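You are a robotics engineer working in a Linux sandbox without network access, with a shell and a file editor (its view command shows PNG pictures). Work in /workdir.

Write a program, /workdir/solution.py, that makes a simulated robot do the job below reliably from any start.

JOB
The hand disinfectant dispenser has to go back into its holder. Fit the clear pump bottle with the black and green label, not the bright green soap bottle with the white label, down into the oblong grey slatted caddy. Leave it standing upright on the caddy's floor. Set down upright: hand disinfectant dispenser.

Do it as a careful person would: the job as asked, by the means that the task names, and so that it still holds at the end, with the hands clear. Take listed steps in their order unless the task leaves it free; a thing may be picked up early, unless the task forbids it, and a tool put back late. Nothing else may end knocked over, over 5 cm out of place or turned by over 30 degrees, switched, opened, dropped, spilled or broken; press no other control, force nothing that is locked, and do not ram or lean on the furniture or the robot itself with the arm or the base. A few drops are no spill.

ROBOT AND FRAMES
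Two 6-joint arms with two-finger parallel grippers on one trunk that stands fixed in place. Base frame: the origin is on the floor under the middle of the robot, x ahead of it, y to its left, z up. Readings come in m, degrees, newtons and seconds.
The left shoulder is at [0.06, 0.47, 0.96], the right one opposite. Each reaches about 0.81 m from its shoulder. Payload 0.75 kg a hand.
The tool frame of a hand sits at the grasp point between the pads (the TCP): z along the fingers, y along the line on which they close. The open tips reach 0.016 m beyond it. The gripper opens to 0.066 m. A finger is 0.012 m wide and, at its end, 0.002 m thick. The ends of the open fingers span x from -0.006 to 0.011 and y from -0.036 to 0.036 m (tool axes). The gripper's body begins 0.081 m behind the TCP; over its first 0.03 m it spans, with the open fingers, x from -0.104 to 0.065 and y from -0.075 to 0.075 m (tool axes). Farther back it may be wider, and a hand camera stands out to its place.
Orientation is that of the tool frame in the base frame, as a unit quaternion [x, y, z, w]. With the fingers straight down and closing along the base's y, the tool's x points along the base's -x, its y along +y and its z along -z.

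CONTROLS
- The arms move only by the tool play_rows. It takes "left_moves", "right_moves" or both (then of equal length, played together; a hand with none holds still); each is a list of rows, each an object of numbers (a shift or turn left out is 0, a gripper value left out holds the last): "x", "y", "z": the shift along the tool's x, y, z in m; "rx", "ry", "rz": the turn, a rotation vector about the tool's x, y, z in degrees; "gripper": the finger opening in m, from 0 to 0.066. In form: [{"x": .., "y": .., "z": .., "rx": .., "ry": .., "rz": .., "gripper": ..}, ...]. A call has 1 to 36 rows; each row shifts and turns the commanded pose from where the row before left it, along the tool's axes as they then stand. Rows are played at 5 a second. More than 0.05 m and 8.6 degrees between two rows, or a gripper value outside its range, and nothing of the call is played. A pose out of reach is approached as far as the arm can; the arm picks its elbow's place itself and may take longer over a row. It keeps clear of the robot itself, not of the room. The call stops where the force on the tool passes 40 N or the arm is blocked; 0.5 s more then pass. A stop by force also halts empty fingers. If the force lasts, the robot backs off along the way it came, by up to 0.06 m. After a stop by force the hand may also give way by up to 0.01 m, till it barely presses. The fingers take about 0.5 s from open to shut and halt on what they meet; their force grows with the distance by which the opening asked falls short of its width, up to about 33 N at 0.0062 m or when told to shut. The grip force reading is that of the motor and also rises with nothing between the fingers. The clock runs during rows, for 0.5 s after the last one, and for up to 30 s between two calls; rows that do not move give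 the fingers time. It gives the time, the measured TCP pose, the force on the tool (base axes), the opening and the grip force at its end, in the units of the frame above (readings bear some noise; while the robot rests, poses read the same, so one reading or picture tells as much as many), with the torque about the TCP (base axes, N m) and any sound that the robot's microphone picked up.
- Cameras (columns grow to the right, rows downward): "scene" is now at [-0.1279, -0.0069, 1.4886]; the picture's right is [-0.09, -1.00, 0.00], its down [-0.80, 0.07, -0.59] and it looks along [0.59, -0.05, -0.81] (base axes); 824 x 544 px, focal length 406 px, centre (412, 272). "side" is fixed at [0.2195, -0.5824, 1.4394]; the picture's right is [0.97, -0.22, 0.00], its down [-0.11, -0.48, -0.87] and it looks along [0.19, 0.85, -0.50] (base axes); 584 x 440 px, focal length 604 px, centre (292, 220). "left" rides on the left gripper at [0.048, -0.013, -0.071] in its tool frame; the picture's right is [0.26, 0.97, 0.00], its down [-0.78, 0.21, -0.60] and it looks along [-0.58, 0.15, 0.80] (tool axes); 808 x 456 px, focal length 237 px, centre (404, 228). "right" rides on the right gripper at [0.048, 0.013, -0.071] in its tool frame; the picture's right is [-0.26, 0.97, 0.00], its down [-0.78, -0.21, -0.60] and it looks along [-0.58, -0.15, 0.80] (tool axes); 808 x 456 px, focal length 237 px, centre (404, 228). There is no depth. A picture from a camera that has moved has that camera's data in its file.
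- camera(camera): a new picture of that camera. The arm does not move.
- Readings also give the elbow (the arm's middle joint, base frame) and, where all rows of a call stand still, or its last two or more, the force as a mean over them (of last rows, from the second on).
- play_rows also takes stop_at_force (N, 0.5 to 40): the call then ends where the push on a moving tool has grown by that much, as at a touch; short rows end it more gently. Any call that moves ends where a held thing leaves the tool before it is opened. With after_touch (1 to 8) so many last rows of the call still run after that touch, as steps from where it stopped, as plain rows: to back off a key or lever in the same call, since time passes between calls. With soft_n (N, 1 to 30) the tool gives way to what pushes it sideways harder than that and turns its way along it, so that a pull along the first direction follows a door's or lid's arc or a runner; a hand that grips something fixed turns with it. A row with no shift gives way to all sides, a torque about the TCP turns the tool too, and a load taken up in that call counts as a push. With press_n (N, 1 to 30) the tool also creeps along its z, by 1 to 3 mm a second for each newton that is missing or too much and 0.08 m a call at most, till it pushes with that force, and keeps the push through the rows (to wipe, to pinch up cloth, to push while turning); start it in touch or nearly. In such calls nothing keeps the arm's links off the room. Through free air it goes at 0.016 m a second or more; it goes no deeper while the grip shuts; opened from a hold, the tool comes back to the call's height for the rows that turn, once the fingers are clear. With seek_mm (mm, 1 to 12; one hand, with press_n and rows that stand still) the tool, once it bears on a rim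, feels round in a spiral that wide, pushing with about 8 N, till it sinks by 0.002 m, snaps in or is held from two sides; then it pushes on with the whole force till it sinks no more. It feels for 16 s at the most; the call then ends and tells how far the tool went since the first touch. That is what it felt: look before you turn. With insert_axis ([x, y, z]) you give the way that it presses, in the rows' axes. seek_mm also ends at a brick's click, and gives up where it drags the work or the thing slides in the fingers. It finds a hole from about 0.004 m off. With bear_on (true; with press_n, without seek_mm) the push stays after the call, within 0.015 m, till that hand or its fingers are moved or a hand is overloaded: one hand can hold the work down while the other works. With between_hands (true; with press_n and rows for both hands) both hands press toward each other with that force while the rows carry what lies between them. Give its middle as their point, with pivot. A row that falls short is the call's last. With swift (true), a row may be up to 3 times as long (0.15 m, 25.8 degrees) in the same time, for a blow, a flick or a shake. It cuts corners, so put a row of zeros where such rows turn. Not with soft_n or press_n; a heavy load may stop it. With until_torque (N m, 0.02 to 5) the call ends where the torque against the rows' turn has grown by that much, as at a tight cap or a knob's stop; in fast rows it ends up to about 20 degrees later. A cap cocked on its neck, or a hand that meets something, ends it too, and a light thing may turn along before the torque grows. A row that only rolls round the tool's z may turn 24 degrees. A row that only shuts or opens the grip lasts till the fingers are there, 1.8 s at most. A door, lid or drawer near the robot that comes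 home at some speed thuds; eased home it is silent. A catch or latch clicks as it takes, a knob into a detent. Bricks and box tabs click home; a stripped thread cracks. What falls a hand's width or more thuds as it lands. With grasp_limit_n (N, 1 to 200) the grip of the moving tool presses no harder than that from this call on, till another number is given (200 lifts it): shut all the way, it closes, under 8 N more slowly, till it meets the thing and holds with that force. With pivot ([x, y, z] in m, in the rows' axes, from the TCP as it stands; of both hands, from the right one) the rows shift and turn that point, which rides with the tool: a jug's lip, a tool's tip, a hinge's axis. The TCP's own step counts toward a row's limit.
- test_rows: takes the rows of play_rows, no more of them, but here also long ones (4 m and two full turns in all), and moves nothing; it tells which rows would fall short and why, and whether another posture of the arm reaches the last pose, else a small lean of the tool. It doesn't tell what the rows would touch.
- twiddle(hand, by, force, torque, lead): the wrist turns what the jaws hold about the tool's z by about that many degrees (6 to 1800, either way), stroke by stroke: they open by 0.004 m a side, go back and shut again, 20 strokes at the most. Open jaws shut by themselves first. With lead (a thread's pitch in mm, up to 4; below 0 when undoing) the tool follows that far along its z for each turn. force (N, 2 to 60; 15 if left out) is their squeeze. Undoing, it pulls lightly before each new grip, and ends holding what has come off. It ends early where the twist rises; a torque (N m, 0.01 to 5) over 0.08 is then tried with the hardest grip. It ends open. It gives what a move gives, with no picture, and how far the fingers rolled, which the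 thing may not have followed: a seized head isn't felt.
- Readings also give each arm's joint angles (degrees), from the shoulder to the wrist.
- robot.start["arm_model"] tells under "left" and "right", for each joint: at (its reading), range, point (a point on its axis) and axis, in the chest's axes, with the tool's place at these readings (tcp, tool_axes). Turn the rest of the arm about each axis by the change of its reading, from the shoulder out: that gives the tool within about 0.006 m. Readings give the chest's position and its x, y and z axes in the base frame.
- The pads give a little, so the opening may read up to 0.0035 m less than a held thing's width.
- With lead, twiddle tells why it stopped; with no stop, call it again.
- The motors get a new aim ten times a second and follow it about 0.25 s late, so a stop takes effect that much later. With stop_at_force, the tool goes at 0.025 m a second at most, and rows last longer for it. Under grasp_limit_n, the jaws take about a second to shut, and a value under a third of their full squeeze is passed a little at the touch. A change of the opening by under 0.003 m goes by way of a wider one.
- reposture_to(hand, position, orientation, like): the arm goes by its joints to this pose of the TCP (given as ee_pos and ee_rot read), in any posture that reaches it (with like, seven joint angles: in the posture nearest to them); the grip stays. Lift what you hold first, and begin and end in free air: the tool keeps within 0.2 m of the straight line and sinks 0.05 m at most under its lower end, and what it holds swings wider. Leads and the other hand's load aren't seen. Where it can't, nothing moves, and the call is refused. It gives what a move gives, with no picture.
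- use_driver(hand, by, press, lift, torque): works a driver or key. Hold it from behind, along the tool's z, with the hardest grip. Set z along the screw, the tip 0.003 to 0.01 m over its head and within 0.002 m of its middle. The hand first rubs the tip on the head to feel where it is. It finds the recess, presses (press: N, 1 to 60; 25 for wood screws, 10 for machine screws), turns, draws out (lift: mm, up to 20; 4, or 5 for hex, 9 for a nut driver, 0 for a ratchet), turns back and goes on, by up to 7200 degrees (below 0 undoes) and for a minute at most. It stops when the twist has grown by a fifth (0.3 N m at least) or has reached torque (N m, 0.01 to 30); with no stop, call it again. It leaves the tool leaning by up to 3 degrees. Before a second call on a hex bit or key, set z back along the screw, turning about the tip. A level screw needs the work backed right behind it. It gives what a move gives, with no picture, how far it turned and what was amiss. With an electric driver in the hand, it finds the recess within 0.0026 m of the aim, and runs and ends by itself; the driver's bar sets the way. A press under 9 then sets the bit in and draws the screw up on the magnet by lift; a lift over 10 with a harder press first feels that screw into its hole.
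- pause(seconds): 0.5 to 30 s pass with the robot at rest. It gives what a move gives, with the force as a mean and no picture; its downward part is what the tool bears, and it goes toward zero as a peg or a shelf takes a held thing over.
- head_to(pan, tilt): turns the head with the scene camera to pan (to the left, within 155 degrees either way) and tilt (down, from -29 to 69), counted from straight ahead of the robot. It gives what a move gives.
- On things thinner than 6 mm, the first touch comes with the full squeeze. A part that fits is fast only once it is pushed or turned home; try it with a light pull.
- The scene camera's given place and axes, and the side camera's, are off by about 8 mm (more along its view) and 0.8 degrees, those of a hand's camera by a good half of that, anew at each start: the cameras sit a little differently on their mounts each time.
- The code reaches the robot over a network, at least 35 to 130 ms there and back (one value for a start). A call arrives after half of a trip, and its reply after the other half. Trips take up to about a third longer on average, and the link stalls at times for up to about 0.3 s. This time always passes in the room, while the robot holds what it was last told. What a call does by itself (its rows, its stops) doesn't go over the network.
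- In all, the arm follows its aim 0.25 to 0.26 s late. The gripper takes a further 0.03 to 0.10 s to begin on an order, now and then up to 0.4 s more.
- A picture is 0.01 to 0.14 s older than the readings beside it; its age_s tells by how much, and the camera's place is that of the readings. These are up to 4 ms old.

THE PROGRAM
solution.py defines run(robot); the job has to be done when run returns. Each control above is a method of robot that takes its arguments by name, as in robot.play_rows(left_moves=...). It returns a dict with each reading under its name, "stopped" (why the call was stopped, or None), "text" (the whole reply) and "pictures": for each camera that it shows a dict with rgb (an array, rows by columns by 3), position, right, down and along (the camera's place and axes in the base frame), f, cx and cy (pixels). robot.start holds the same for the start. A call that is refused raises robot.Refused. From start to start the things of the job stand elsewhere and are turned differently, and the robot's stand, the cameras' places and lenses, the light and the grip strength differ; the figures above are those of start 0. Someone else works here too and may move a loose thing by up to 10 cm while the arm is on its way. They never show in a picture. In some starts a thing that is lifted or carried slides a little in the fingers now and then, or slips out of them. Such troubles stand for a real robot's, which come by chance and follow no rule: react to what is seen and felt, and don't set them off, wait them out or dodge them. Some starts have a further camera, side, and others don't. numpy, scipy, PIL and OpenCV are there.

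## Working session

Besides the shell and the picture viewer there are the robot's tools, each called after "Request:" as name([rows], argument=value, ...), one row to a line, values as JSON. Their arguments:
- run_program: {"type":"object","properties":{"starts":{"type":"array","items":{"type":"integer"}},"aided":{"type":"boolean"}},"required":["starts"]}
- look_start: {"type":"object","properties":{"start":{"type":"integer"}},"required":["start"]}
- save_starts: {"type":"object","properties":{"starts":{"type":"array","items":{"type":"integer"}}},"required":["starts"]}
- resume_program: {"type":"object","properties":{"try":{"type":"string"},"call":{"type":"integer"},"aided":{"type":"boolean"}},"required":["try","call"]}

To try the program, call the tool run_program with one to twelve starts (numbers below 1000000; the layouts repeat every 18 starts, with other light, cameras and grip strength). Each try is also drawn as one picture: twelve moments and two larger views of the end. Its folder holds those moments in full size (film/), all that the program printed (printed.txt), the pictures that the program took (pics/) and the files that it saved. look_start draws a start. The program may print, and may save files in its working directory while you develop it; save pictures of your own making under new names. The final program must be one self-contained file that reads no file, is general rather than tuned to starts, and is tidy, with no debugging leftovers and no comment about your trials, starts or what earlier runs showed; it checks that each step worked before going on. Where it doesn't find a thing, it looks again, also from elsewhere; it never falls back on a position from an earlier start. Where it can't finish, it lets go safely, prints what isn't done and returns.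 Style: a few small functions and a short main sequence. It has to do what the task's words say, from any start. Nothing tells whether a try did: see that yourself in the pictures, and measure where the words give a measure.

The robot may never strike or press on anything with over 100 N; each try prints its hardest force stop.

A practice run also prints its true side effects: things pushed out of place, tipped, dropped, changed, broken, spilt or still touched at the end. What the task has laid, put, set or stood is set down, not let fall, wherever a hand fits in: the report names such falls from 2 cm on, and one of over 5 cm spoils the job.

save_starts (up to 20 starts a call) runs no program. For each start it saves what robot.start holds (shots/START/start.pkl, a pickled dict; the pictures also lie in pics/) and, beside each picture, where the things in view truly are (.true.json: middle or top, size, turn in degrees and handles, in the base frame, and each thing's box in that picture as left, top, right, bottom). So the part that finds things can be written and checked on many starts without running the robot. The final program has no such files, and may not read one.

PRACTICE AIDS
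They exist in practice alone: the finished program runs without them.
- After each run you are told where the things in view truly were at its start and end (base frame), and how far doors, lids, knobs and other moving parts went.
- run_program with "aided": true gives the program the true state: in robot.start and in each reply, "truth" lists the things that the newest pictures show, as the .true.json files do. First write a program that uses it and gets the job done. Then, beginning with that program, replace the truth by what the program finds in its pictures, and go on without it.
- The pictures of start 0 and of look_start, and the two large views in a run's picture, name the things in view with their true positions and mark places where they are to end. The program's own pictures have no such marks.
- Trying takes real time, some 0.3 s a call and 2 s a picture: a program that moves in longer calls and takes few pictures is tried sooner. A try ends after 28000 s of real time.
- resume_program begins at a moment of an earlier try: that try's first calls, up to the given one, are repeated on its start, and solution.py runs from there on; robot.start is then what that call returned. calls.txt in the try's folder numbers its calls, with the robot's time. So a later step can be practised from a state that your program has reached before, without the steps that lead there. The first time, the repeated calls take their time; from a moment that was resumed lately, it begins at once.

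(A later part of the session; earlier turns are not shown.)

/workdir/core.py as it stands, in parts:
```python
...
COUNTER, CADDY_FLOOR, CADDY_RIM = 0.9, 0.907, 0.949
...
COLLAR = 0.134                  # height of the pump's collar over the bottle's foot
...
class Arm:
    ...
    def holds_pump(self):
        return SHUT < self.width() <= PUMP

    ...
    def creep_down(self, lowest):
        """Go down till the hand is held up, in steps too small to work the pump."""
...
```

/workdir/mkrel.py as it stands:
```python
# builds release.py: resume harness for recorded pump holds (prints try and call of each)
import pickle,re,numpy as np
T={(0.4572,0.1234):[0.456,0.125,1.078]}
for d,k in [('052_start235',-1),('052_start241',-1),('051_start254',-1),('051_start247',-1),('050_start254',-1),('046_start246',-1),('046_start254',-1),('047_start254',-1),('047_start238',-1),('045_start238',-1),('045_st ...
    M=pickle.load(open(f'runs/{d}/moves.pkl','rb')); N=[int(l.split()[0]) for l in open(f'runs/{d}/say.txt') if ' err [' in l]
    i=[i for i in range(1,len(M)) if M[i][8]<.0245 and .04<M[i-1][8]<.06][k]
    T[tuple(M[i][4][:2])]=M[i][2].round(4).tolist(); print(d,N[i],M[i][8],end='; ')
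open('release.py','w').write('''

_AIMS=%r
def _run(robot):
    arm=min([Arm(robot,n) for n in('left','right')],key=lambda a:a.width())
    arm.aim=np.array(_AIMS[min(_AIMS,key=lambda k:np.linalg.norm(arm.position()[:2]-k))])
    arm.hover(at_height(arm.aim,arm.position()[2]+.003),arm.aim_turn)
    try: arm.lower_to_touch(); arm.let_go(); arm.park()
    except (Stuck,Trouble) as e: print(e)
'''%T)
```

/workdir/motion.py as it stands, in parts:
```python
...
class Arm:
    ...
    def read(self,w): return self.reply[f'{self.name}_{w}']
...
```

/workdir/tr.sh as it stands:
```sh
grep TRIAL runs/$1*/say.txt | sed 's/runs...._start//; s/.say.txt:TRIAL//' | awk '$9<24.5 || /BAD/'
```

```bash
cd /workdir && cp core_v7.py solution.py; grep -n "def ease" core.py; sed -n '/bend, twist = /,/^def plans_into_caddy/p' core.py
```

```text
325:    def ease(self, position, turn):
461:def ease_at(arm, place, heading, pitch, height=CARRY + 0.006):
        bend, twist = np.degrees([np.arctan2(np.hypot(x, y), z), np.arctan2(abs(y), -x)])
        return min((REACH - span) / 0.04, (115 - bend) / 25, bend / 25, (160 - twist) / 25, 1)

    def fell_short(self):
        angle = np.degrees((self.aim_turn.inv() * self.turn()).magnitude())
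        return angle > 7 or np.linalg.norm((self.position() - self.aim)[:2]) > 0.02

    def miss(self, why):
        """Trouble that counts against this arm, so that the other gets its turn."""
        self.misses += 1
        return Trouble(why)

    def play(self, rows):
        for i in range(0, len(rows), 36):
            self.reply = self.robot.play_rows(**{self.name + "_moves": rows[i:i + 36]})
            if self.reply["stopped"] or self.fell_short():
                self.aim, self.aim_turn = self.position(), self.turn()
            if self.reply["stopped"]:
                raise self.miss(self.reply["stopped"])

    def drawn_in(self, position, turn, reach):
        """The nearest place at the same height that lies within a reach."""
        wrist = self.wrist(position, turn)
        excess = 1 - np.sqrt(reach ** 2 - wrist[2] ** 2) / np.linalg.norm(wrist[:2])
        return position - max(0, excess) * at_height(wrist, 0)

    def row_to(self, position, turn):
        """The row that takes the commanded pose there, or as near as the arm's length allows."""
        position, back = self.drawn_in(position, turn, REACH + 0.005), self.aim_turn.inv()
        numbers = np.r_[back.apply(position - self.aim), (back * turn).as_rotvec(degrees=True)]
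        self.aim, self.aim_turn = position, turn
        return dict(zip(("x", "y", "z", "rx", "ry", "rz"), numbers.tolist()))

    def move(self, position, turn=None, step=0.035):
        start, turn = self.aim, self.aim_turn if turn is None else turn
        angle = np.degrees((self.aim_turn.inv() * turn).magnitude())
        count = 1 + int(max(np.linalg.norm(position - start) / step, angle / 7))
        turns = Slerp([0, count], Rotation.concatenate([self.aim_turn, turn]))
        self.play([self.row_to(start + (position - start) * i / count, turns(i)) for i in range(1, count + 1)])

    def hover(self, position, turn):
        """Move slowly, aiming as much higher as the hand will sag; it sags most while the upper arm rises."""
        sag = self.aim[2] - self.position()[2]
        rise = self.slopes(position + sag * UP, turn)[0] - self.slopes(self.aim, self.aim_turn)[0]
        self.move(position + np.clip(sag + rise / 2, min(sag, 0.008), max(sag, 0.02)) * UP, turn, step=0.018)

    def rise_to(self, height):
        """Aim higher till the sagging hand has truly come up that far."""
        for _ in range(3):
            if self.position()[2] < height - 0.005:
                self.move(self.aim + (height - self.position()[2]) * UP, step=0.012)

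    def lower_to_touch(self, lowest=COUNTER + 0.05):
        """Go down in short steps till the hand no longer follows, then stop pressing."""
        while self.position()[2] > lowest and self.width() > PUMP:
            before = self.position()[2]
            self.move(at_height(self.aim, min(self.aim[2], before + 0.006) - 0.01), step=0.006)
            if before - self.position()[2] < 0.005 and self.position()[2] - self.aim[2] > 0.009:
                self.move(at_height(self.aim, self.position()[2] - 0.003))
                return
        if self.holds_pump():
            self.creep_down(lowest)

    def creep_down(self, lowest):
        """Go down till the hand is held up, in steps too small to work the pump."""
        heights = [self.position()[2]]
        while lowest < heights[-1] < self.aim[2] + 0.007:
            self.move(self.aim - 0.004 * UP)
            heights.append(self.position()[2])
            if len(heights) > 5 and heights[-4] - heights[-1] < 0.0045:
                return

    def grip(self, opening):
        self.play([{"gripper": opening}])

    def back_away(self, distance=0.085, aside=0.0):
        """Open and draw back under the pump's nozzle; with aside, first duck away from it to the right."""
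        turn, left, under = self.aim_turn, level(self.aim_turn.apply([0, 1, 0])), self.position()[2] - 0.011
        self.grip(OPEN)
        if aside:
            self.creep_down(under)
            self.move(self.aim - aside * left - 0.004 * UP, step=0.008)
            self.creep_down(under)
        start = at_height(self.aim, self.position()[2] - 0.004)
        self.rise_to(CADDY_RIM + 0.05)
        for back, up in ((0.035, 0.057), (distance, 0.074)):
            self.hover(at_height(start + back * np.cross(UP, left), max(start[2], CADDY_RIM + up)), turn)

    def let_go(self):
        """After a hold on the pump its nozzle may stay hooked on a finger: feel for it, and stand it anew."""
        if not self.holds_pump():
            return self.back_away()
        above = self.position() + 0.015 * UP
        for aside in (0.008, 0.025, 0.035):
            self.back_away(0.12, aside)
            self.grip(0)
            if self.width() <= SHUT:
                return self.grip(OPEN)
            for place in (at_height(self.aim, above[2]), above):
                self.hover(place, self.aim_turn)
            self.lower_to_touch()
        self.grip(OPEN)
        raise Stuck("its nozzle stays caught on a finger")

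    def park(self):
        """Rise over the bottle's height and go aside, out of the head camera's view."""
        self.move(at_height(self.aim, max(self.aim[2], 1.15)))
        self.move(np.array([0.33, 0.55 * self.side, 1.2]), facing(0, 55))

    def calibrate(self, picture):
        """Tell from the open fingertips in a picture how far the hand's camera sits off its given place."""
        view = View(picture)
        cue = view.dark_edges(self.position() + self.turn().apply([0.03, 0, 0.03]), 0.01)
        view.position = self.turn().inv().apply(view.position - self.position())
        view.axes = self.turn().inv().apply(view.axes)
        _, rough = search(view, cue, FINGERTIPS, np.zeros(6), 0.014, 0.002, np.arange(-0.009, 0.01, 0.003))
        found = fit(view, cue, FINGERTIPS, rough, [0.004, 0.004, 0.004, 0, 0, 0], (0.003, 0.002, 0.0015))
        self.camera_error = best([self.camera_error, found])

    def look(self):
        picture = self.robot.camera(camera=self.name)["pictures"][self.name]
        self.calibrate(picture)
        view = View(picture)
        view.position -= self.turn().apply(self.camera_error[1][:3])
        return view


# ---------------------------------------------------------------- planning

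def ease_at(arm, place, heading, pitch, height=CARRY + 0.006):
    return arm.ease(at_height(place, height), facing(heading, pitch))


def grasps(arms, bottle, pitches, skews):
    """Ways to take the bottle across its narrow side, each with its merit."""
    for arm, end, pitch, skew in product(arms, (0, 180), pitches, skews):
        heading = wrap(bottle[3] + end + skew)
        places = (bottle[:3], bottle[:3] - 0.07 * ahead(heading))
        ease = min(ease_at(arm, place, heading, pitch, COUNTER + 0.11) for place in places)
        if ease > 0:
            yield ease - (35 - pitch) / 25 - abs(skew) / 12, arm, heading, pitch


def plans_into_caddy(arms, bottle, caddy, spots):
```

```bash
cd /workdir && diff core_v7.py core.py; wc -l core.py; cat unhook.py
```

```text
36a37,40
> class Stuck(Exception):
>     """There is no safe way to go on."""
> 
> 
308a313,315
>     def holds_pump(self):
>         return SHUT < self.width() <= PUMP
> 
378c385
<         """Go down in short steps till the hand no longer follows, then stop pressing. Never push on the pump."""
---
>         """Go down in short steps till the hand no longer follows, then stop pressing."""
382c389
<             if before - self.position()[2] < 0.005 and self.position()[2] - self.aim[2] > 0.008:
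---
>             if before - self.position()[2] < 0.005 and self.position()[2] - self.aim[2] > 0.009:
384a392,402
>         if self.holds_pump():
>             self.creep_down(lowest)
> 
>     def creep_down(self, lowest):
>         """Go down till the hand is held up, in steps too small to work the pump."""
>         heights = [self.position()[2]]
>         while lowest < heights[-1] < self.aim[2] + 0.007:
>             self.move(self.aim - 0.004 * UP)
>             heights.append(self.position()[2])
>             if len(heights) > 5 and heights[-4] - heights[-1] < 0.0045:
>                 return
389,390c407,409
<     def let_go(self):
<         """Open and back away under the pump's nozzle."""
---
>     def back_away(self, distance=0.085, aside=0.0):
>         """Open and draw back under the pump's nozzle; with aside, first duck away from it to the right."""
>         turn, left, under = self.aim_turn, level(self.aim_turn.apply([0, 1, 0])), self.position()[2] - 0.011
392c411,415
<         start, turn = at_height(self.aim, self.position()[2] - 0.004), self.aim_turn
---
>         if aside:
>             self.creep_down(under)
>             self.move(self.aim - aside * left - 0.004 * UP, step=0.008)
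>             self.creep_down(under)
>         start = at_height(self.aim, self.position()[2] - 0.004)
394,396c417,434
<         for back, up in ((0.035, 0.057), (0.085, 0.074)):
<             place = start + back * level(np.cross(UP, turn.apply([0, 1, 0])))
<             self.hover(at_height(place, max(start[2], CADDY_RIM + up)), turn)
---
>         for back, up in ((0.035, 0.057), (distance, 0.074)):
>             self.hover(at_height(start + back * np.cross(UP, left), max(start[2], CADDY_RIM + up)), turn)
> 
>     def let_go(self):
>         """After a hold on the pump its nozzle may stay hooked on a finger: feel for it, and stand it anew."""
>         if not self.holds_pump():
>             return self.back_away()
>         above = self.position() + 0.015 * UP
>         for aside in (0.008, 0.025, 0.035):
>             self.back_away(0.12, aside)
>             self.grip(0)
>             if self.width() <= SHUT:
>                 return self.grip(OPEN)
>             for place in (at_height(self.aim, above[2]), above):
>                 self.hover(place, self.aim_turn)
>             self.lower_to_touch()
>         self.grip(OPEN)
>         raise Stuck("its nozzle stays caught on a finger")
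738c776
<     except (Trouble, robot.Refused) as trouble:
---
>     except (Trouble, Stuck, robot.Refused) as trouble:
777 core.py


def _run(robot):
    arms=[Arm(robot,n) for n in('left','right')]
    arm=min(arms,key=lambda a:a.width()); arm.aim=arm.aim+.02*UP
    def tr(tag):
        robot.truth.pop('hand disinfectant bottle',None)
        for c in (arm.name,'scene'):
            robot.camera(camera=c); b=robot.truth.get('hand disinfectant bottle')
            if b: break
        p=robot.truth.get('disinfectant pump',b); rel=lambda q:np.round(1e3*np.array([f,side,UP])@(np.array(q['centre'])-arm.position()))
        _say('T',tag,'z %.3f w %.1f'%(arm.position()[2],arm.width()*1e3),'up %.0f'%((b['centre'][2]-.974)*1e3),'tilt',b['tilt'],'yaw %.0f'%wrap(b['yaw']-np.degrees(np.arctan2(f[1],f[0]))),'body',rel(b),'pump',rel(p))
    def settle(h):
        for _ in range(4):
            if abs(arm.position()[2]-h)>.003: arm.move(arm.aim+(h-arm.position()[2])*UP,step=.008)
    side=level(arm.aim_turn.apply([0,1,0])); f=-level(np.cross(UP,side)); side=np.cross(UP,f)
    spot=arm.aim.copy(); tr('start')
    arm.grip(OPEN); tr('open')
    arm.let_go(); tr('backed')
    arm.grip(0); tr('shut')
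    if arm.width()>SHUT:
        arm.hover(at_height(arm.aim,1.075),arm.aim_turn)
        arm.hover(at_height(spot,1.075),arm.aim_turn); tr('returned')
        arm.grip(.03); tr('loose')
        settle(1.052); tr('down')
        arm.move(arm.aim+.015*f-.01*UP,step=.006); settle(1.038); tr('in')
        arm.grip(OPEN); tr('open')
        arm.move(arm.aim-.015*side,step=.006); tr('side')
        arm.let_go(); tr('backed')
        arm.grip(0); tr('shut')
```

```bash
cd /workdir && python - <<'E'
s=open('mkrel.py').read()
s=s.replace("i=[i for i in range(1,len(M)) if M[i][8]<.0245 and .04<M[i-1][8]<.06][k]","I=[i for i in range(1,len(M)) if M[i][8]<.0245 and .0245<M[i-1][8]<.06]\n    if not I or k>=len(I): continue\n    i=I[k]")
open('mkrel.py','w').write(s)
E
python mkrel.py; cat core.py devtail.py release.py > solution.py; python -c "import solution"
```

```text
052_start235 64 0.022; 052_start241 16 0.0222; 051_start254 182 0.0221; 051_start247 128 0.0194; 050_start254 218 0.0167; 046_start246 17 0.0129; 046_start254 42 0.0238; 047_start254 150 0.0166; 047_start238 79 0.0223; 045_start238 124 0.022; 045_start254 64 0.0227; 026_start221 17 0.0223; 026_start221 41 0.0223; 
```

Request:
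resume_program(try="052_start235", call=64, aided=true)

```text
start 235: the program ran to its end; ended at 110 s after 24 calls; force stops 0; side effects: none; picture: runs/053_start235/film.png
truly, at the start (base frame, m): hand disinfectant bottle middle [0.374, -0.002, 0.974], turned 25.0 degrees; sink caddy top [0.51, -0.13, 0.907], turned -90.0 degrees; disinfectant pump middle [0.37, -0.01, 1.065], slid to -0.0 (shut 0.0, open 0.009); sink caddy middle [0.51, -0.13, 0.926], turned -90.0 degrees; steel wool tuft middle [0.508, -0.195, 0.915], turned -90.0 degrees; drip tray middle [0.51, -0.13, 0.908], turned -90.0 degrees; dish brush middle [0.59, 0.37, 0.92], turned -90.0 degrees
truly, at the end (base frame, m): hand disinfectant bottle middle [0.356, -0.012, 0.974], turned 48.0 degrees; sink caddy top [0.51, -0.13, 0.907], turned -90.0 degrees; sink plug middle [0.41, -0.65, 0.913], turned -90.0 degrees; mug middle [0.66, 0.58, 0.947], turned -120.0 degrees; dish brush middle [0.59, 0.37, 0.92], turned -90.0 degrees; teaspoon middle [0.62, 0.74, 0.907], turned -80.0 degrees
truly, parts that move: disinfectant pump slides from 0 (shut) to 9 (open) mm: -0 at the start, -0 to -0 on the way, -0 at the end; store cupboard drawer slides from 0 (shut) to 595 (open) mm: 0 at the start, 0 to 0 on the way, 0 at the end
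```

Request:
resume_program(try="052_start241", call=16, aided=true)

```text
start 241: the program ran to its end; ended at 48 s after 25 calls; force stops 0; side effects: none; picture: runs/054_start241/film.png
truly, at the start (base frame, m): hand disinfectant bottle middle [0.508, 0.291, 0.974], turned 30.0 degrees; sink caddy top [0.51, -0.03, 0.907], turned -90.0 degrees; disinfectant pump middle [0.504, 0.283, 1.065], slid to -0.0 (shut 0.0, open 0.009); steel wool tuft middle [0.508, -0.094, 0.915], turned -90.0 degrees; sink caddy middle [0.51, -0.03, 0.926], turned -90.0 degrees; drip tray middle [0.51, -0.03, 0.908], turned -90.0 degrees; dish brush middle [0.59, 0.47, 0.92], turned -90.0 degrees
truly, at the end (base frame, m): hand disinfectant bottle middle [0.492, 0.277, 0.974], turned 24.0 degrees; sink caddy top [0.51, -0.03, 0.907], turned -90.0 degrees; sink plug middle [0.41, -0.55, 0.913], turned -90.0 degrees; disinfectant pump middle [0.487, 0.269, 1.065], slid to -0.0 (shut 0.0, open 0.009); dish brush middle [0.59, 0.47, 0.92], turned -90.0 degrees; sink plug middle [0.41, -0.85, 0.913], turned -90.0 degrees; mug middle [0.66, 0.68, 0.947], turned -120.0 degrees
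truly, parts that move: disinfectant pump slides from 0 (shut) to 9 (open) mm: -0 at the start, -0 to -0 on the way, -0 at the end; store cupboard drawer slides from 0 (shut) to 595 (open) mm: 0 at the start, 0 to 0 on the way, 0 at the end; pan cupboard drawer slides from 0 (shut) to 595 (open) mm: 0 at the start, 0 to 0 on the way, 0 at the end
```

Request:
resume_program(try="051_start254", call=182, aided=true)

```text
start 254: the program ran to its end; ended at 262 s after 39 calls; force stops 0; side effects: none; picture: runs/055_start254/film.png
truly, at the start (base frame, m): hand disinfectant bottle middle [0.451, 0.117, 0.974], turned 38.0 degrees; sink caddy top [0.46, -0.08, 0.907], turned -90.0 degrees; steel wool tuft middle [0.458, -0.145, 0.915], turned -90.0 degrees; sink caddy middle [0.46, -0.08, 0.926], turned -90.0 degrees; disinfectant pump middle [0.449, 0.109, 1.065], slid to -0.0 (shut 0.0, open 0.009); drip tray middle [0.46, -0.08, 0.908], turned -90.0 degrees; teaspoon middle [0.57, 0.79, 0.907], turned -80.0 degrees; mug middle [0.61, 0.63, 0.947], turned -120.0 degrees; measuring jug middle [0.615, 1.0, 0.972], turned -70.0 degrees; store cupboard drawer middle [0.55, -0.092, 0.777], slid to 0.0 (shut 0.0, open 0.595); tumbler middle [0.71, 0.82, 0.946], turned -90.0 degrees; dish brush middle [0.54, 0.42, 0.92], turned -90.0 degrees; pan cupboard drawer middle [0.55, 0.516, 0.777], slid to 0.0 (shut 0.0, open 0.595)
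truly, at the end (base frame, m): hand disinfectant bottle middle [0.394, 0.084, 0.974], turned 78.0 degrees; sink caddy top [0.46, -0.08, 0.907], turned -90.0 degrees; sink plug middle [0.36, -0.6, 0.913], turned -90.0 degrees; dish brush middle [0.54, 0.42, 0.92], turned -90.0 degrees; mug middle [0.61, 0.63, 0.947], turned -120.0 degrees; teaspoon middle [0.57, 0.79, 0.907], turned -80.0 degrees
truly, parts that move: disinfectant pump slides from 0 (shut) to 9 (open) mm: -0 at the start, -0 to 1.2 on the way, -0 at the end; store cupboard drawer slides from 0 (shut) to 595 (open) mm: 0 at the start, 0 to 0 on the way, 0 at the end; pan cupboard drawer slides from 0 (shut) to 595 (open) mm: 0 at the start, 0 to 0 on the way, 0 at the end
```

Request:
resume_program(try="042_start254", call=35, aided=true)

```text
start 254: the program ran to its end; ended at 74 s after 23 calls; force stops 0; side effects: none; picture: runs/056_start254/film.png
truly, at the start (base frame, m): hand disinfectant bottle middle [0.451, 0.117, 0.974], turned 38.0 degrees; sink caddy top [0.46, -0.08, 0.907], turned -90.0 degrees; steel wool tuft middle [0.458, -0.145, 0.915], turned -90.0 degrees; sink caddy middle [0.46, -0.08, 0.926], turned -90.0 degrees; disinfectant pump middle [0.449, 0.109, 1.065], slid to -0.0 (shut 0.0, open 0.009); drip tray middle [0.46, -0.08, 0.908], turned -90.0 degrees; teaspoon middle [0.57, 0.79, 0.907], turned -80.0 degrees; mug middle [0.61, 0.63, 0.947], turned -120.0 degrees; measuring jug middle [0.615, 1.0, 0.972], turned -70.0 degrees; store cupboard drawer middle [0.55, -0.092, 0.777], slid to 0.0 (shut 0.0, open 0.595); tumbler middle [0.71, 0.82, 0.946], turned -90.0 degrees; dish brush middle [0.54, 0.42, 0.92], turned -90.0 degrees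; pan cupboard drawer middle [0.55, 0.516, 0.777], slid to 0.0 (shut 0.0, open 0.595)
truly, at the end (base frame, m): hand disinfectant bottle middle [0.42, 0.084, 0.974], turned -8.0 degrees; sink caddy top [0.46, -0.08, 0.907], turned -90.0 degrees; sink plug middle [0.36, -0.6, 0.913], turned -90.0 degrees; dish brush middle [0.54, 0.42, 0.92], turned -90.0 degrees; mug middle [0.61, 0.63, 0.947], turned -120.0 degrees; teaspoon middle [0.57, 0.79, 0.907], turned -80.0 degrees
truly, parts that move: disinfectant pump slides from 0 (shut) to 9 (open) mm: -0 at the start, -0 to -0 on the way, -0 at the end; store cupboard drawer slides from 0 (shut) to 595 (open) mm: 0 at the start, 0 to 0 on the way, 0 at the end; pan cupboard drawer slides from 0 (shut) to 595 (open) mm: 0 at the start, 0 to 0 on the way, 0 at the end
```

Request:
resume_program(try="051_start247", call=128, aided=true)

```text
start 247: the program ran to its end; ended at 195 s after 39 calls; force stops 0; side effects: none; picture: runs/057_start247/film.png
truly, at the start (base frame, m): hand disinfectant bottle middle [0.391, 0.121, 0.974], turned 34.0 degrees; sink caddy top [0.46, -0.08, 0.907], turned -90.0 degrees; disinfectant pump middle [0.388, 0.113, 1.065], slid to -0.0 (shut 0.0, open 0.009); steel wool tuft middle [0.458, -0.145, 0.915], turned -90.0 degrees; sink caddy middle [0.46, -0.08, 0.926], turned -90.0 degrees; drip tray middle [0.46, -0.08, 0.908], turned -90.0 degrees; dish brush middle [0.54, 0.42, 0.92], turned -90.0 degrees; store cupboard drawer middle [0.55, -0.092, 0.777], slid to 0.0 (shut 0.0, open 0.595)
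truly, at the end (base frame, m): hand disinfectant bottle middle [0.384, 0.048, 0.974], turned 29.0 degrees; sink caddy top [0.46, -0.08, 0.907], turned -90.0 degrees; sink plug middle [0.36, -0.6, 0.913], turned -90.0 degrees; dish brush middle [0.54, 0.42, 0.92], turned -90.0 degrees; mug middle [0.61, 0.63, 0.947], turned -120.0 degrees; teaspoon middle [0.57, 0.79, 0.907], turned -80.0 degrees
truly, parts that move: disinfectant pump slides from 0 (shut) to 9 (open) mm: -0 at the start, -0 to 0.2 on the way, -0 at the end; store cupboard drawer slides from 0 (shut) to 595 (open) mm: 0 at the start, 0 to 0 on the way, 0 at the end
```

Request:
resume_program(try="050_start254", call=218, aided=true)

```text
start 254: the program ran to its end; ended at 251 s after 20 calls; force stops 0; side effects: none; picture: runs/058_start254/film.png
truly, at the start (base frame, m): hand disinfectant bottle middle [0.451, 0.117, 0.974], turned 38.0 degrees; sink caddy top [0.46, -0.08, 0.907], turned -90.0 degrees; steel wool tuft middle [0.458, -0.145, 0.915], turned -90.0 degrees; sink caddy middle [0.46, -0.08, 0.926], turned -90.0 degrees; disinfectant pump middle [0.449, 0.109, 1.065], slid to -0.0 (shut 0.0, open 0.009); drip tray middle [0.46, -0.08, 0.908], turned -90.0 degrees; teaspoon middle [0.57, 0.79, 0.907], turned -80.0 degrees; mug middle [0.61, 0.63, 0.947], turned -120.0 degrees; measuring jug middle [0.615, 1.0, 0.972], turned -70.0 degrees; store cupboard drawer middle [0.55, -0.092, 0.777], slid to 0.0 (shut 0.0, open 0.595); tumbler middle [0.71, 0.82, 0.946], turned -90.0 degrees; dish brush middle [0.54, 0.42, 0.92], turned -90.0 degrees; pan cupboard drawer middle [0.55, 0.516, 0.777], slid to 0.0 (shut 0.0, open 0.595)
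truly, at the end (base frame, m): hand disinfectant bottle middle [0.295, 0.012, 0.974], turned 1.0 degrees; sink caddy top [0.46, -0.08, 0.907], turned -90.0 degrees; sink plug middle [0.36, -0.6, 0.913], turned -90.0 degrees; dish brush middle [0.54, 0.42, 0.92], turned -90.0 degrees; mug middle [0.61, 0.63, 0.947], turned -120.0 degrees; sink plug middle [0.36, -0.9, 0.913], turned -90.0 degrees; teaspoon middle [0.57, 0.79, 0.907], turned -80.0 degrees
truly, parts that move: disinfectant pump slides from 0 (shut) to 9 (open) mm: -0 at the start, -0 to 3.8 on the way, -0 at the end; store cupboard drawer slides from 0 (shut) to 595 (open) mm: 0 at the start, 0 to 0 on the way, 0 at the end; pan cupboard drawer slides from 0 (shut) to 595 (open) mm: 0 at the start, 0 to 0 on the way, 0 at the end
```

Request:
resume_program(try="046_start246", call=17, aided=true)

```text
start 246: the program ran to its end; ended at 52 s after 34 calls; force stops 0; side effects: hand rub tipped; spilled 4 ml or g; something was spilt; picture: runs/059_start246/film.png
truly, at the start (base frame, m): hand disinfectant bottle middle [0.431, 0.126, 0.974], turned -127.0 degrees; sink caddy top [0.51, -0.23, 0.907], turned -90.0 degrees; disinfectant pump middle [0.431, 0.135, 1.065], slid to -0.0 (shut 0.0, open 0.009); sink caddy middle [0.51, -0.23, 0.926], turned -90.0 degrees; teaspoon middle [0.62, 0.64, 0.907], turned -80.0 degrees; drip tray middle [0.51, -0.23, 0.908], turned -90.0 degrees; steel wool tuft middle [0.508, -0.294, 0.915], turned -90.0 degrees; measuring jug middle [0.665, 0.85, 0.972], turned -70.0 degrees; mug middle [0.66, 0.48, 0.947], turned -120.0 degrees; tumbler middle [0.76, 0.67, 0.946], turned -90.0 degrees
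truly, at the end (base frame, m): hand disinfectant bottle middle [0.391, 0.211, 0.924], turned -130.0 degrees; sink caddy top [0.51, -0.23, 0.907], turned -90.0 degrees; disinfectant pump middle [0.466, 0.157, 0.928], slid to -0.0 (shut 0.0, open 0.009); dish brush middle [0.59, 0.27, 0.92], turned -90.0 degrees; pan cupboard drawer middle [0.6, 0.367, 0.777], slid to 0.0 (shut 0.0, open 0.595); sink plug middle [0.41, -0.75, 0.913], turned -90.0 degrees; dish cloth middle [0.761, -0.031, 0.914], its own corners [[0.722, 0.0, 0.901], [0.678, -0.075, 0.902], [0.844, -0.102, 0.901], [0.853, 0.068, 0.904]], 29% lying open; sink caddy middle [0.51, -0.23, 0.926], turned -90.0 degrees; drip tray middle [0.51, -0.23, 0.908], turned -90.0 degrees; side plate middle [0.835, 0.19, 0.91], turned -90.0 degrees; steel wool tuft middle [0.508, -0.294, 0.915], turned -90.0 degrees; mug middle [0.66, 0.48, 0.947], turned -120.0 degrees; store cupboard drawer middle [0.6, -0.242, 0.777], slid to 0.0 (shut 0.0, open 0.595)
truly, parts that move: disinfectant pump slides from 0 (shut) to 9 (open) mm: -0 at the start, -0 to 9 on the way, -0 at the end; pan cupboard drawer slides from 0 (shut) to 595 (open) mm: 0 at the start, 0 to 0 on the way, 0 at the end; store cupboard drawer slides from 0 (shut) to 595 (open) mm: 0 at the start, 0 to 0 on the way, 0 at the end
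stopped in row 1 (left hand): the held thing left the tool; the comman
```

```bash
cd /workdir && cat runs/059_start246/say.txt | cut -c1-140; cat runs/059_start246/printed.txt; echo; cat runs/058_start254/say.txt | cut -c1-140
```

```text
1 26.1s l _run [0.438 0.129 1.079] err [  4.   0. -14.] F [-7.  4. -7.] w 0.0129
2 26.9s l creep_down [0.438 0.129 1.075] err [  3.  -0. -14.] F [18. -8.  6.] w 0.0129
3 27.7s l creep_down [0.438 0.128 1.07 ] err [  4.  -1. -14.] F [19. -8.  4.] w 0.0129
4 28.5s l creep_down [0.439 0.128 1.062] err [  4.  -1. -19.] F [ 23. -10.   4.] w 0.0129
5 29.4s l creep_down [0.438 0.127 1.059] err [  4.  -1. -17.] F [ 27. -12.   7.] w 0.0129
6 30.1s l creep_down [0.437 0.126 1.058] err [  3.  -3. -15.] F [ 27. -11.   8.] w 0.0129
7 30.9s l creep_down [0.437 0.125 1.056] err [  2.  -3. -13.] F [ 25. -11.  10.] w 0.0129
8 31.8s l creep_down [0.436 0.125 1.054] err [  1.  -4. -10.] F [ 24. -11.  10.] w 0.0129
9 32.6s l creep_down [0.435 0.124 1.053] err [ 1. -5. -8.] F [ 22. -11.  12.] w 0.0126
10 33.4s l creep_down [0.434 0.123 1.05 ] err [-1. -6. -6.] F [ 23. -12.  12.] w 0.0126
11 34.2s l creep_down [0.433 0.122 1.049] err [-2. -6. -3.] F [ 21. -12.  13.] w 0.0126
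12 35.0s l creep_down [0.433 0.122 1.048] err [-2. -7. -1.] F [ 20. -11.  14.] w 0.0126
13 35.8s l creep_down [0.434 0.125 1.04 ] err [-0. -4. -5.] F [12. -7.  7.] w 0.0118
14 36.6s l creep_down [0.434 0.125 1.035] err [-1. -4. -5.] F [14. -8.  8.] w 0.0118
15 37.4s l creep_down [0.434 0.124 1.033] err [-1. -4. -4.] F [15. -8. 10.] w 0.0118
16 38.2s l creep_down [0.434 0.125 1.028] err [-1. -4. -4.] F [12. -7.  8.] w 0.0118
17 39.0s l creep_down [0.434 0.125 1.026] err [-1. -4. -3.] F [13. -7.  9.] w 0.0118
18 39.9s l creep_down [0.434 0.125 1.022] err [-1. -4. -2.] F [ 7. -4.  9.] w 0.0118
19 40.6s l creep_down [0.434 0.125 1.018] err [-1. -4. -2.] F [ 9. -5.  9.] w 0.0118
20 41.5s l creep_down [0.434 0.125 1.017] err [-1. -4.  1.] F [ 7. -5.  9.] w 0.012
21 42.3s l creep_down [0.434 0.125 1.012] err [-1. -4. -0.] F [12. -6. 11.] w 0.012
22 43.1s l creep_down [0.434 0.124 1.01 ] err [-0. -5.  2.] F [14. -7. 12.] w 0.0123
23 43.9s l creep_down [0.434 0.124 1.008] err [-0. -5.  4.] F [12. -7. 14.] w 0.0123
24 44.7s l creep_down [0.434 0.125 1.004] err [-1. -4.  3.] F [ 8. -4. 12.] w 0.0126
25 45.5s l creep_down [0.434 0.125 1.   ] err [-1. -4.  4.] F [ 9. -4. 11.] w 0.0126
26 46.4s l creep_down [0.434 0.125 0.997] err [-0. -4.  5.] F [ 3. -2. 11.] w 0.0126
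27 47.2s l creep_down [0.434 0.125 0.994] err [-0. -4.  5.] F [ 3. -2. 11.] w 0.0126
28 48.0s l creep_down [0.435 0.125 0.989] err [ 0. -4.  5.] F [ 4. -2. 10.] w 0.0129
29 48.8s l creep_down [0.435 0.126 0.98 ] err [ 1. -3. -1.] F [ 2. -1.  6.] w 0.0
30 49.6s l creep_down [0.436 0.126 0.977] err [ 1. -3.  0.] F [ 3. -1.  4.] w 0.0
31 50.4s l creep_down [0.436 0.125 0.973] err [ 1. -3.  0.] F [3. 0. 5.] w 0.0
32 51.6s l creep_down [0.436 0.125 0.969] err [ 1. -4.  0.] F [ 1. -0.  0.] w 0.0
STOP stopped in row 1 (left hand): the held thing left the tool; the commanded pose is now the measured one
PRINT stopped in row 1 (left hand): the held thing left the tool; the commanded pose is now the measured one
stopped in row 1 (left hand): the held thing left the tool; the comman

1 231.3s r _run [0.366 0.046 1.063] err [ -2.   3. -21.] F [-1. -3. -9.] w 0.0167
2 232.1s r creep_down [0.366 0.046 1.063] err [ -2.   3. -17.] F [ 3. 12. -1.] w 0.0167
3 232.9s r creep_down [0.366 0.046 1.061] err [ -2.   3. -15.] F [ 5. 19.  3.] w 0.0167
4 233.8s r creep_down [0.366 0.046 1.057] err [ -2.   2. -14.] F [ 4. 19.  5.] w 0.0167
5 234.6s r creep_down [0.366 0.046 1.058] err [ -1.   2. -10.] F [ 5. 21.  5.] w 0.0167
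6 235.4s r creep_down [0.366 0.046 1.057] err [-1.  2. -7.] F [ 5. 20.  6.] w 0.0167
7 236.5s r grip [0.366 0.045 1.055] err [-1.  2. -8.] F [ 3. 16.  2.] w 0.0657
8 237.3s r creep_down [0.366 0.045 1.054] err [-1.  2. -6.] F [ 4. 15.  5.] w 0.0659
9 238.1s r creep_down [0.366 0.045 1.05 ] err [-1.  2. -5.] F [ 4. 14.  3.] w 0.0659
10 238.9s r creep_down [0.366 0.045 1.047] err [-2.  1. -5.] F [ 4. 14.  4.] w 0.0659
11 239.7s r creep_down [0.366 0.044 1.046] err [-1.  1. -2.] F [ 4. 12.  5.] w 0.0659
12 240.7s r back_away [0.367 0.039 1.041] err [-2.  4. -2.] F [ 4. 19.  7.] w 0.0659
13 241.8s r back_away [0.337 0.031 1.045] err [  1.   4. -13.] F [ 7. 19.  2.] w 0.0659
14 243.4s r back_away [0.253 0.008 1.045] err [ -1.   4. -13.] F [ 2. 18.  0.] w 0.0659
15 244.6s r grip [0.253 0.006 1.045] err [ -1.   2. -12.] F [ 2.  8. -3.] w 0.0
16 245.8s r grip [0.253 0.006 1.045] err [ -1.   2. -12.] F [ 2. 10. -3.] w 0.0659
17 247.0s r park [0.251 0.004 1.133] err [ -3.   0. -17.] F [ 1.  1. -7.] w 0.0659
18 251.0s r park [ 0.321 -0.555  1.173] err [ -9.  -5. -26.] F [ -4.   5. -10.] w 0.0659
```

View /workdir/runs/059_start246/film.png

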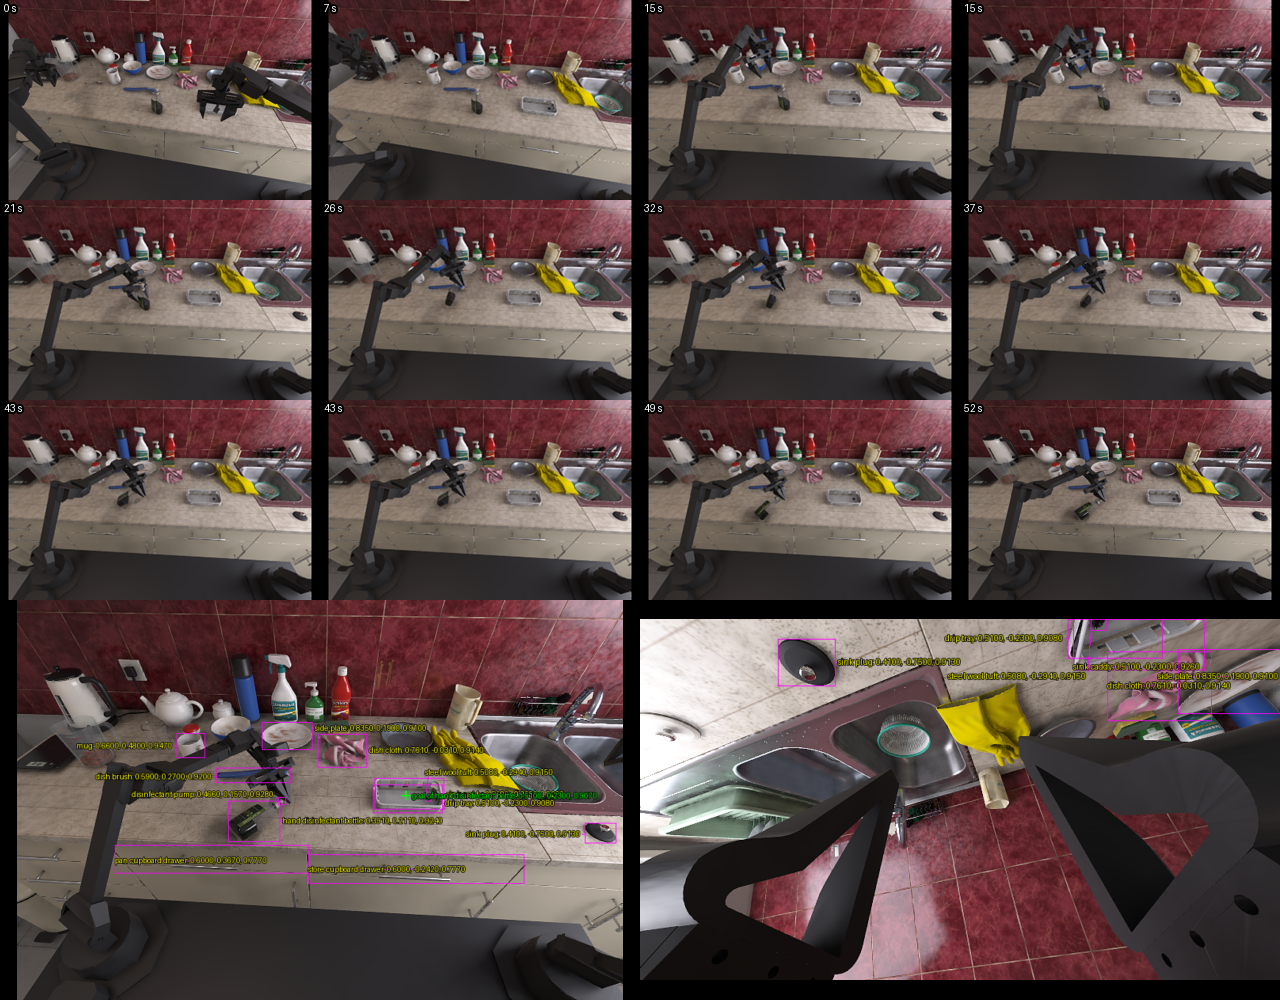

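```bash
cd /workdir && for n in 050 051 052; do sh tr.sh $n; done | cut -c1-150; for d in 053_start235 054_start241 055_start254 056_start254 057_start247; do echo $d; cut -c1-100 runs/$d/say.txt | awk '{printf "%s ", $4; for(i=5;i<=NF;i++) if($i ~ /^1\.[01]/ || $i ~ /^0\.9/) printf "%s ", $i; printf "w%s | ", $NF}'; echo; done
```

```text
238 I l back 35 call 128 w 19.1 z 1.074>1.054 up 20 tilt 1 -> moved 4 up 0 tilt 0 OK
238 I l back 30 call 199 w 20.0 z 1.083>1.065 up 16 tilt 2 -> moved 9 up 0 tilt 0 OK
238 I l back 30 call 250 w 19.7 z 1.079>1.059 up 19 tilt 1 -> moved 3 up 0 tilt 0 OK
238 I l back 35 call 301 w 22.3 z 1.079>1.057 up 23 tilt 2 -> moved 4 up 0 tilt 0 OK
241 I l back 30 call 59 w 22.2 z 1.068>1.048 up 24 tilt 9 -> moved 12 up 0 tilt 0 OK
241 I l back 35 call 110 w 22.2 z 1.067>1.050 up 17 tilt 1 -> moved 2 up 0 tilt 0 OK
241 I l back 35 call 220 w 22.6 z 1.073>1.050 up 29 tilt 13 -> moved 18 up 0 tilt 0 OK
241 I l back 35 call 267 w 5.9 z 1.076>1.062 up 13 tilt 5 -> moved 2 up 0 tilt 0 OK
246 I l fore 35 call 89 w 22.1 z 1.067>1.047 up 18 tilt 1 -> moved 0 up 0 tilt 0 OK
254 I l back 30 call 80 w 19.3 z 1.048>1.048 up 2 tilt 5 -> moved 1 up 0 tilt 0 OK
254 I r back 30 call 171 w 20.2 z 1.057>1.056 up 2 tilt 4 -> moved 7 up 0 tilt 0 OK
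254 I l back 35 call 208 w 19.1 z 1.066>1.055 up 12 tilt 31 -> moved 52 up 0 tilt 0 OK
254 I r back 35 call 255 w 16.7 z 1.063>1.056 up 12 tilt 23 -> moved 631 up 135 tilt 14 BAD
238 0 l back 35 call 37 w 19.7 z 1.069>1.055 up 14 tilt 2 -> moved 4 up 0 tilt 0 n9 OK
238 0 l back 30 call 164 w 20.0 z 1.082>1.061 up 19 tilt 1 -> moved 6 up 0 tilt 0 n9 OK
238 0 l back 30 call 198 w 22.3 z 1.075>1.055 up 20 tilt 1 -> moved 5 up 0 tilt 0 n9 OK
238 0 l fore 30 call 229 w 21.7 z 1.078>1.062 up 16 tilt 1 -> moved 1 up 0 tilt 0 n9 OK
238 0 l fore 35 call 261 w 21.2 z 1.075>1.057 up 18 tilt 1 -> moved 4 up 0 tilt 0 n9 OK
241 0 l back 30 call 38 w 22.2 z 1.064>1.050 up 15 tilt 0 -> moved 3 up 0 tilt 0 n9 OK
241 0 l back 35 call 70 w 20.7 z 1.062>1.050 up 14 tilt 0 -> moved 5 up 0 tilt 0 n9 OK
241 0 l back 35 call 131 w 18.7 z 1.072>1.052 up 27 tilt 23 -> moved 37 up 0 tilt 0 n9 OK
241 0 l back 35 call 165 w 18.7 z 1.075>1.056 up 21 tilt 1 -> moved 2 up 0 tilt 0 n9 OK
241 0 l back 35 call 198 w 22.2 z 1.071>1.051 up 22 tilt 3 -> moved 1 up 0 tilt 0 n9 OK
241 0 l back 35 call 232 w 19.5 z 1.077>1.059 up 20 tilt 2 -> moved 4 up 0 tilt 0 n9 OK
241 0 l back 30 call 287 w 21.5 z 1.077>1.067 up 12 tilt 2 -> moved 4 up 0 tilt 0 n9 OK
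247 0 l back 30 call 177 w 19.4 z 1.073>1.058 up 18 tilt 11 -> moved 65 up 0 tilt 0 n37 OK
254 0 l back 30 call 232 w 22.1 z 1.054>1.054 up 3 tilt 8 -> moved 49 up 0 tilt 0 n44 OK
241 0 l back 30 call 49 w 22.2 z 1.064>1.059 up 20 tilt 8 -> moved 129 up -50 tilt 90 n25 BAD
254 0 l back 30 call 145 w 18.7 z 1.058>1.057 up 0 tilt 0 -> moved 2 up 0 tilt 0 n9 OK
053_start235
_run 1.073] w0.022 | creep_down 1.074] w0.022 | creep_down 1.068] w0.022 | creep_down 1.063] w0.022 | creep_down 1.058] w0.022 | creep_down 1.056] w0.022 | creep_down 1.052] w0.022 | creep_down 1.049] w0.022 | creep_down 1.048] w0.022 | creep_down 1.047] w0.022 | grip 1.045] w0.066 | creep_down 1.044] w0.066 | creep_down 1.041] w0.066 | creep_down 1.038] w0.066 | creep_down 1.034] w0.066 | back_away 1.034] w0.066 | back_away 1.033] w0.066 | back_away 1.026] w0.066 | grip 1.026] w0.0 | grip 1.026] w0.066 | park 1.133] w0.066 | park 1.178] w0.066 | 
054_start241
_run 1.069] w0.0222 | creep_down 1.069] w0.0222 | creep_down 1.067] w0.0222 | creep_down 1.064] w0.0222 | creep_down 1.062] w0.0222 | creep_down 1.06 w0.0222 | creep_down 1.059] w0.0222 | creep_down 1.056] w0.0222 | creep_down 1.054] w0.0222 | creep_down 1.052] w0.0222 | creep_down 1.05 w0.0222 | creep_down 1.048] w0.0222 | creep_down 1.048] w0.0222 | grip 1.043] w0.0659 | creep_down 1.04 w0.0659 | creep_down 1.036] w0.0659 | back_away 1.027] w0.0659 | back_away 1.026] w0.0659 | back_away 1.022] w0.0659 | grip 1.022] w0.0 | grip 1.023] w0.0659 | park 1.134] w0.0659 | park 1.188] w0.0659 | 
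055_start254
_run 1.055] w0.0221 | creep_down 1.056] w0.0221 | creep_down 1.055] w0.0221 | creep_down 1.054] w0.0221 | creep_down 1.054] w0.0221 | creep_down 1.053] w0.0221 | grip 1.053] w0.0661 | creep_down 1.05 w0.0661 | creep_down 1.046] w0.0661 | creep_down 1.045] w0.0661 | creep_down 1.044] w0.0661 | creep_down 1.044] w0.0661 | back_away 1.043] w0.0659 | creep_down 1.043] w0.0659 | back_away 1.043] w0.0661 | back_away 1.044] w0.0661 | grip 1.045] w0.0167 | let_go 1.063] w0.0166 | let_go 1.068] w0.0166 | creep_down 1.067] w0.0166 | creep_down 1.066] w0.0166 | creep_down 1.062] w0.0166 | creep_down 1.058] w0.0166 | creep_down 1.055] w0.0166 | creep_down 1.05 w0.0166 | creep_down 1.046] w0.0166 | creep_down 1.045] w0.0166 | creep_down 1.045] w0.0166 | creep_down 1.045] w0.0166 | grip 1.046] w0.0659 | back_away 1.029] w0.0659 | back_away 1.026] w0.0659 | back_away 1.027] w0.0659 | grip 1.027] w0.0 | grip 1.027] w0.0655 | park 1.127] w0.0655 | park 1.175] w0.0655 | 
056_start254
_run 1.054] w0.0203 | creep_down 1.054] w0.0203 | creep_down 1.054] w0.0202 | creep_down 1.052] w0.0202 | creep_down 1.05 w0.0203 | creep_down 1.05 w0.0203 | grip 1.05 w0.0661 | creep_down 1.048] w0.0661 | creep_down 1.046] w0.0661 | creep_down 1.044] w0.0661 | creep_down 1.041] w0.0661 | creep_down 1.041] w0.0661 | creep_down 1.04 w0.0661 | back_away 1.039] w0.0661 | creep_down 1.039] w0.0661 | back_away 1.031] w0.0661 | back_away 1.029] w0.0661 | grip 1.028] w0.0 | grip 1.029] w0.0659 | park 1.127] w0.0659 | park 1.174] w0.0659 | 
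057_start247
_run 1.075] w0.0194 | creep_down 1.076] w0.0194 | creep_down 1.075] w0.0194 | creep_down 1.072] w0.0194 | creep_down 1.07 w0.0194 | creep_down 1.067] w0.0194 | creep_down 1.066] w0.0194 | creep_down 1.065] w0.0194 | creep_down 1.061] w0.0194 | creep_down 1.059] w0.0194 | creep_down 1.058] w0.0194 | creep_down 1.058] w0.0194 | grip 1.056] w0.0659 | creep_down 1.055] w0.0659 | back_away 1.046] w0.0659 | back_away 1.051] w0.0659 | back_away 1.052] w0.0659 | grip 1.053] w0.0278 | let_go 1.071] w0.0179 | let_go 1.082] w0.0179 | creep_down 1.081] w0.0179 | creep_down 1.078] w0.0179 | creep_down 1.074] w0.0179 | creep_down 1.07 w0.0179 | creep_down 1.066] w0.0179 | creep_down 1.062] w0.0179 | creep_down 1.06 w0.0179 | creep_down 1.059] w0.0179 | grip 1.057] w0.0659 | back_away 1.05 w0.0659 | creep_down 1.05 w0.0659 | back_away 1.048] w0.0659 | back_away 1.056] w0.0659 | grip 1.055] w0.0 | grip 1.056] w0.0659 | park 1.137] w0.0659 | park 1.177] w0.0659 | 
```

```bash
cd /workdir && python - <<'E'
s=open('core.py').read()
s=s.replace("""        if self.holds_pump():
            self.creep_down(lowest)
""","""        if self.holds_pump():
            self.creep_down(COUNTER + COLLAR + 0.01)
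""")
open('core.py','w').write(s)
E
cat core.py devtail.py release.py > solution.py
```

```text
(no output)
```

Request:
resume_program(try="046_start246", call=17, aided=true)

```text
start 246: the program ran to its end; ended at 52 s after 26 calls; force stops 0; side effects: hand rub tipped; something was spilt; picture: runs/060_start246/film.png
truly, at the start (base frame, m): hand disinfectant bottle middle [0.431, 0.126, 0.974], turned -127.0 degrees; sink caddy top [0.51, -0.23, 0.907], turned -90.0 degrees; disinfectant pump middle [0.431, 0.135, 1.065], slid to -0.0 (shut 0.0, open 0.009); sink caddy middle [0.51, -0.23, 0.926], turned -90.0 degrees; teaspoon middle [0.62, 0.64, 0.907], turned -80.0 degrees; drip tray middle [0.51, -0.23, 0.908], turned -90.0 degrees; steel wool tuft middle [0.508, -0.294, 0.915], turned -90.0 degrees; measuring jug middle [0.665, 0.85, 0.972], turned -70.0 degrees; mug middle [0.66, 0.48, 0.947], turned -120.0 degrees; tumbler middle [0.76, 0.67, 0.946], turned -90.0 degrees
truly, at the end (base frame, m): hand disinfectant bottle middle [0.451, 0.181, 0.924], turned -168.0 degrees; sink caddy top [0.51, -0.23, 0.907], turned -90.0 degrees; sink plug middle [0.41, -0.75, 0.913], turned -90.0 degrees; teaspoon middle [0.62, 0.64, 0.907], turned -80.0 degrees; mug middle [0.66, 0.48, 0.947], turned -120.0 degrees; steel wool tuft middle [0.508, -0.294, 0.915], turned -90.0 degrees
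truly, parts that move: disinfectant pump slides from 0 (shut) to 9 (open) mm: -0 at the start, -0 to 8.6 on the way, -0 at the end; pan cupboard drawer slides from 0 (shut) to 595 (open) mm: 0 at the start, 0 to 0 on the way, 0 at the end
```

Request:
resume_program(try="026_start221", call=17, aided=true)

```text
start 221: the program ran to its end; ended at 41 s after 15 calls; force stops 0; side effects: none; picture: runs/061_start221/film.png
truly, at the start (base frame, m): hand disinfectant bottle middle [0.321, 0.233, 0.974], turned -4.0 degrees; sink caddy top [0.46, -0.08, 0.907], turned -90.0 degrees; disinfectant pump middle [0.314, 0.229, 1.065], slid to -0.0 (shut 0.0, open 0.009); sink caddy middle [0.46, -0.08, 0.926], turned -90.0 degrees; steel wool tuft middle [0.458, -0.144, 0.915], turned -90.0 degrees; drip tray middle [0.46, -0.08, 0.908], turned -90.0 degrees; dish brush middle [0.54, 0.42, 0.92], turned -90.0 degrees; store cupboard drawer middle [0.55, -0.092, 0.777], slid to 0.0 (shut 0.0, open 0.595)
truly, at the end (base frame, m): hand disinfectant bottle middle [0.352, 0.181, 0.974], turned -45.0 degrees; sink caddy top [0.46, -0.08, 0.907], turned -90.0 degrees; sink plug middle [0.36, -0.6, 0.913], turned -90.0 degrees; dish brush middle [0.54, 0.42, 0.92], turned -90.0 degrees; disinfectant pump middle [0.343, 0.182, 1.065], slid to -0.0 (shut 0.0, open 0.009); mug middle [0.61, 0.63, 0.947], turned -120.0 degrees; teaspoon middle [0.57, 0.79, 0.907], turned -80.0 degrees
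truly, parts that move: disinfectant pump slides from 0 (shut) to 9 (open) mm: -0 at the start, -0 to 0.7 on the way, -0 at the end; store cupboard drawer slides from 0 (shut) to 595 (open) mm: 0 at the start, 0 to 0 on the way, 0 at the end; pan cupboard drawer slides from 0 (shut) to 595 (open) mm: 0 at the start, 0 to 0 on the way, 0 at the end
```

Request:
resume_program(try="047_start254", call=150, aided=true)

```text
start 254: the program ran to its end; ended at 213 s after 18 calls; force stops 0; side effects: hand rub tipped; picture: runs/062_start254/film.png
truly, at the start (base frame, m): hand disinfectant bottle middle [0.451, 0.117, 0.974], turned 38.0 degrees; sink caddy top [0.46, -0.08, 0.907], turned -90.0 degrees; steel wool tuft middle [0.458, -0.145, 0.915], turned -90.0 degrees; sink caddy middle [0.46, -0.08, 0.926], turned -90.0 degrees; disinfectant pump middle [0.449, 0.109, 1.065], slid to -0.0 (shut 0.0, open 0.009); drip tray middle [0.46, -0.08, 0.908], turned -90.0 degrees; teaspoon middle [0.57, 0.79, 0.907], turned -80.0 degrees; mug middle [0.61, 0.63, 0.947], turned -120.0 degrees; measuring jug middle [0.615, 1.0, 0.972], turned -70.0 degrees; store cupboard drawer middle [0.55, -0.092, 0.777], slid to 0.0 (shut 0.0, open 0.595); tumbler middle [0.71, 0.82, 0.946], turned -90.0 degrees; dish brush middle [0.54, 0.42, 0.92], turned -90.0 degrees; pan cupboard drawer middle [0.55, 0.516, 0.777], slid to 0.0 (shut 0.0, open 0.595)
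truly, at the end (base frame, m): hand disinfectant bottle middle [0.364, 0.012, 0.925], turned -6.0 degrees; sink caddy top [0.46, -0.08, 0.907], turned -90.0 degrees; sink plug middle [0.36, -0.6, 0.913], turned -90.0 degrees; dish brush middle [0.54, 0.42, 0.92], turned -90.0 degrees; mug middle [0.61, 0.63, 0.947], turned -120.0 degrees; sink plug middle [0.36, -0.9, 0.913], turned -90.0 degrees; teaspoon middle [0.57, 0.79, 0.907], turned -80.0 degrees
truly, parts that move: disinfectant pump slides from 0 (shut) to 9 (open) mm: -0 at the start, -0 to 3.6 on the way, -0 at the end; store cupboard drawer slides from 0 (shut) to 595 (open) mm: 0 at the start, 0 to 0 on the way, 0 at the end; pan cupboard drawer slides from 0 (shut) to 595 (open) mm: 0 at the start, 0 to 0 on the way, 0 at the end
```

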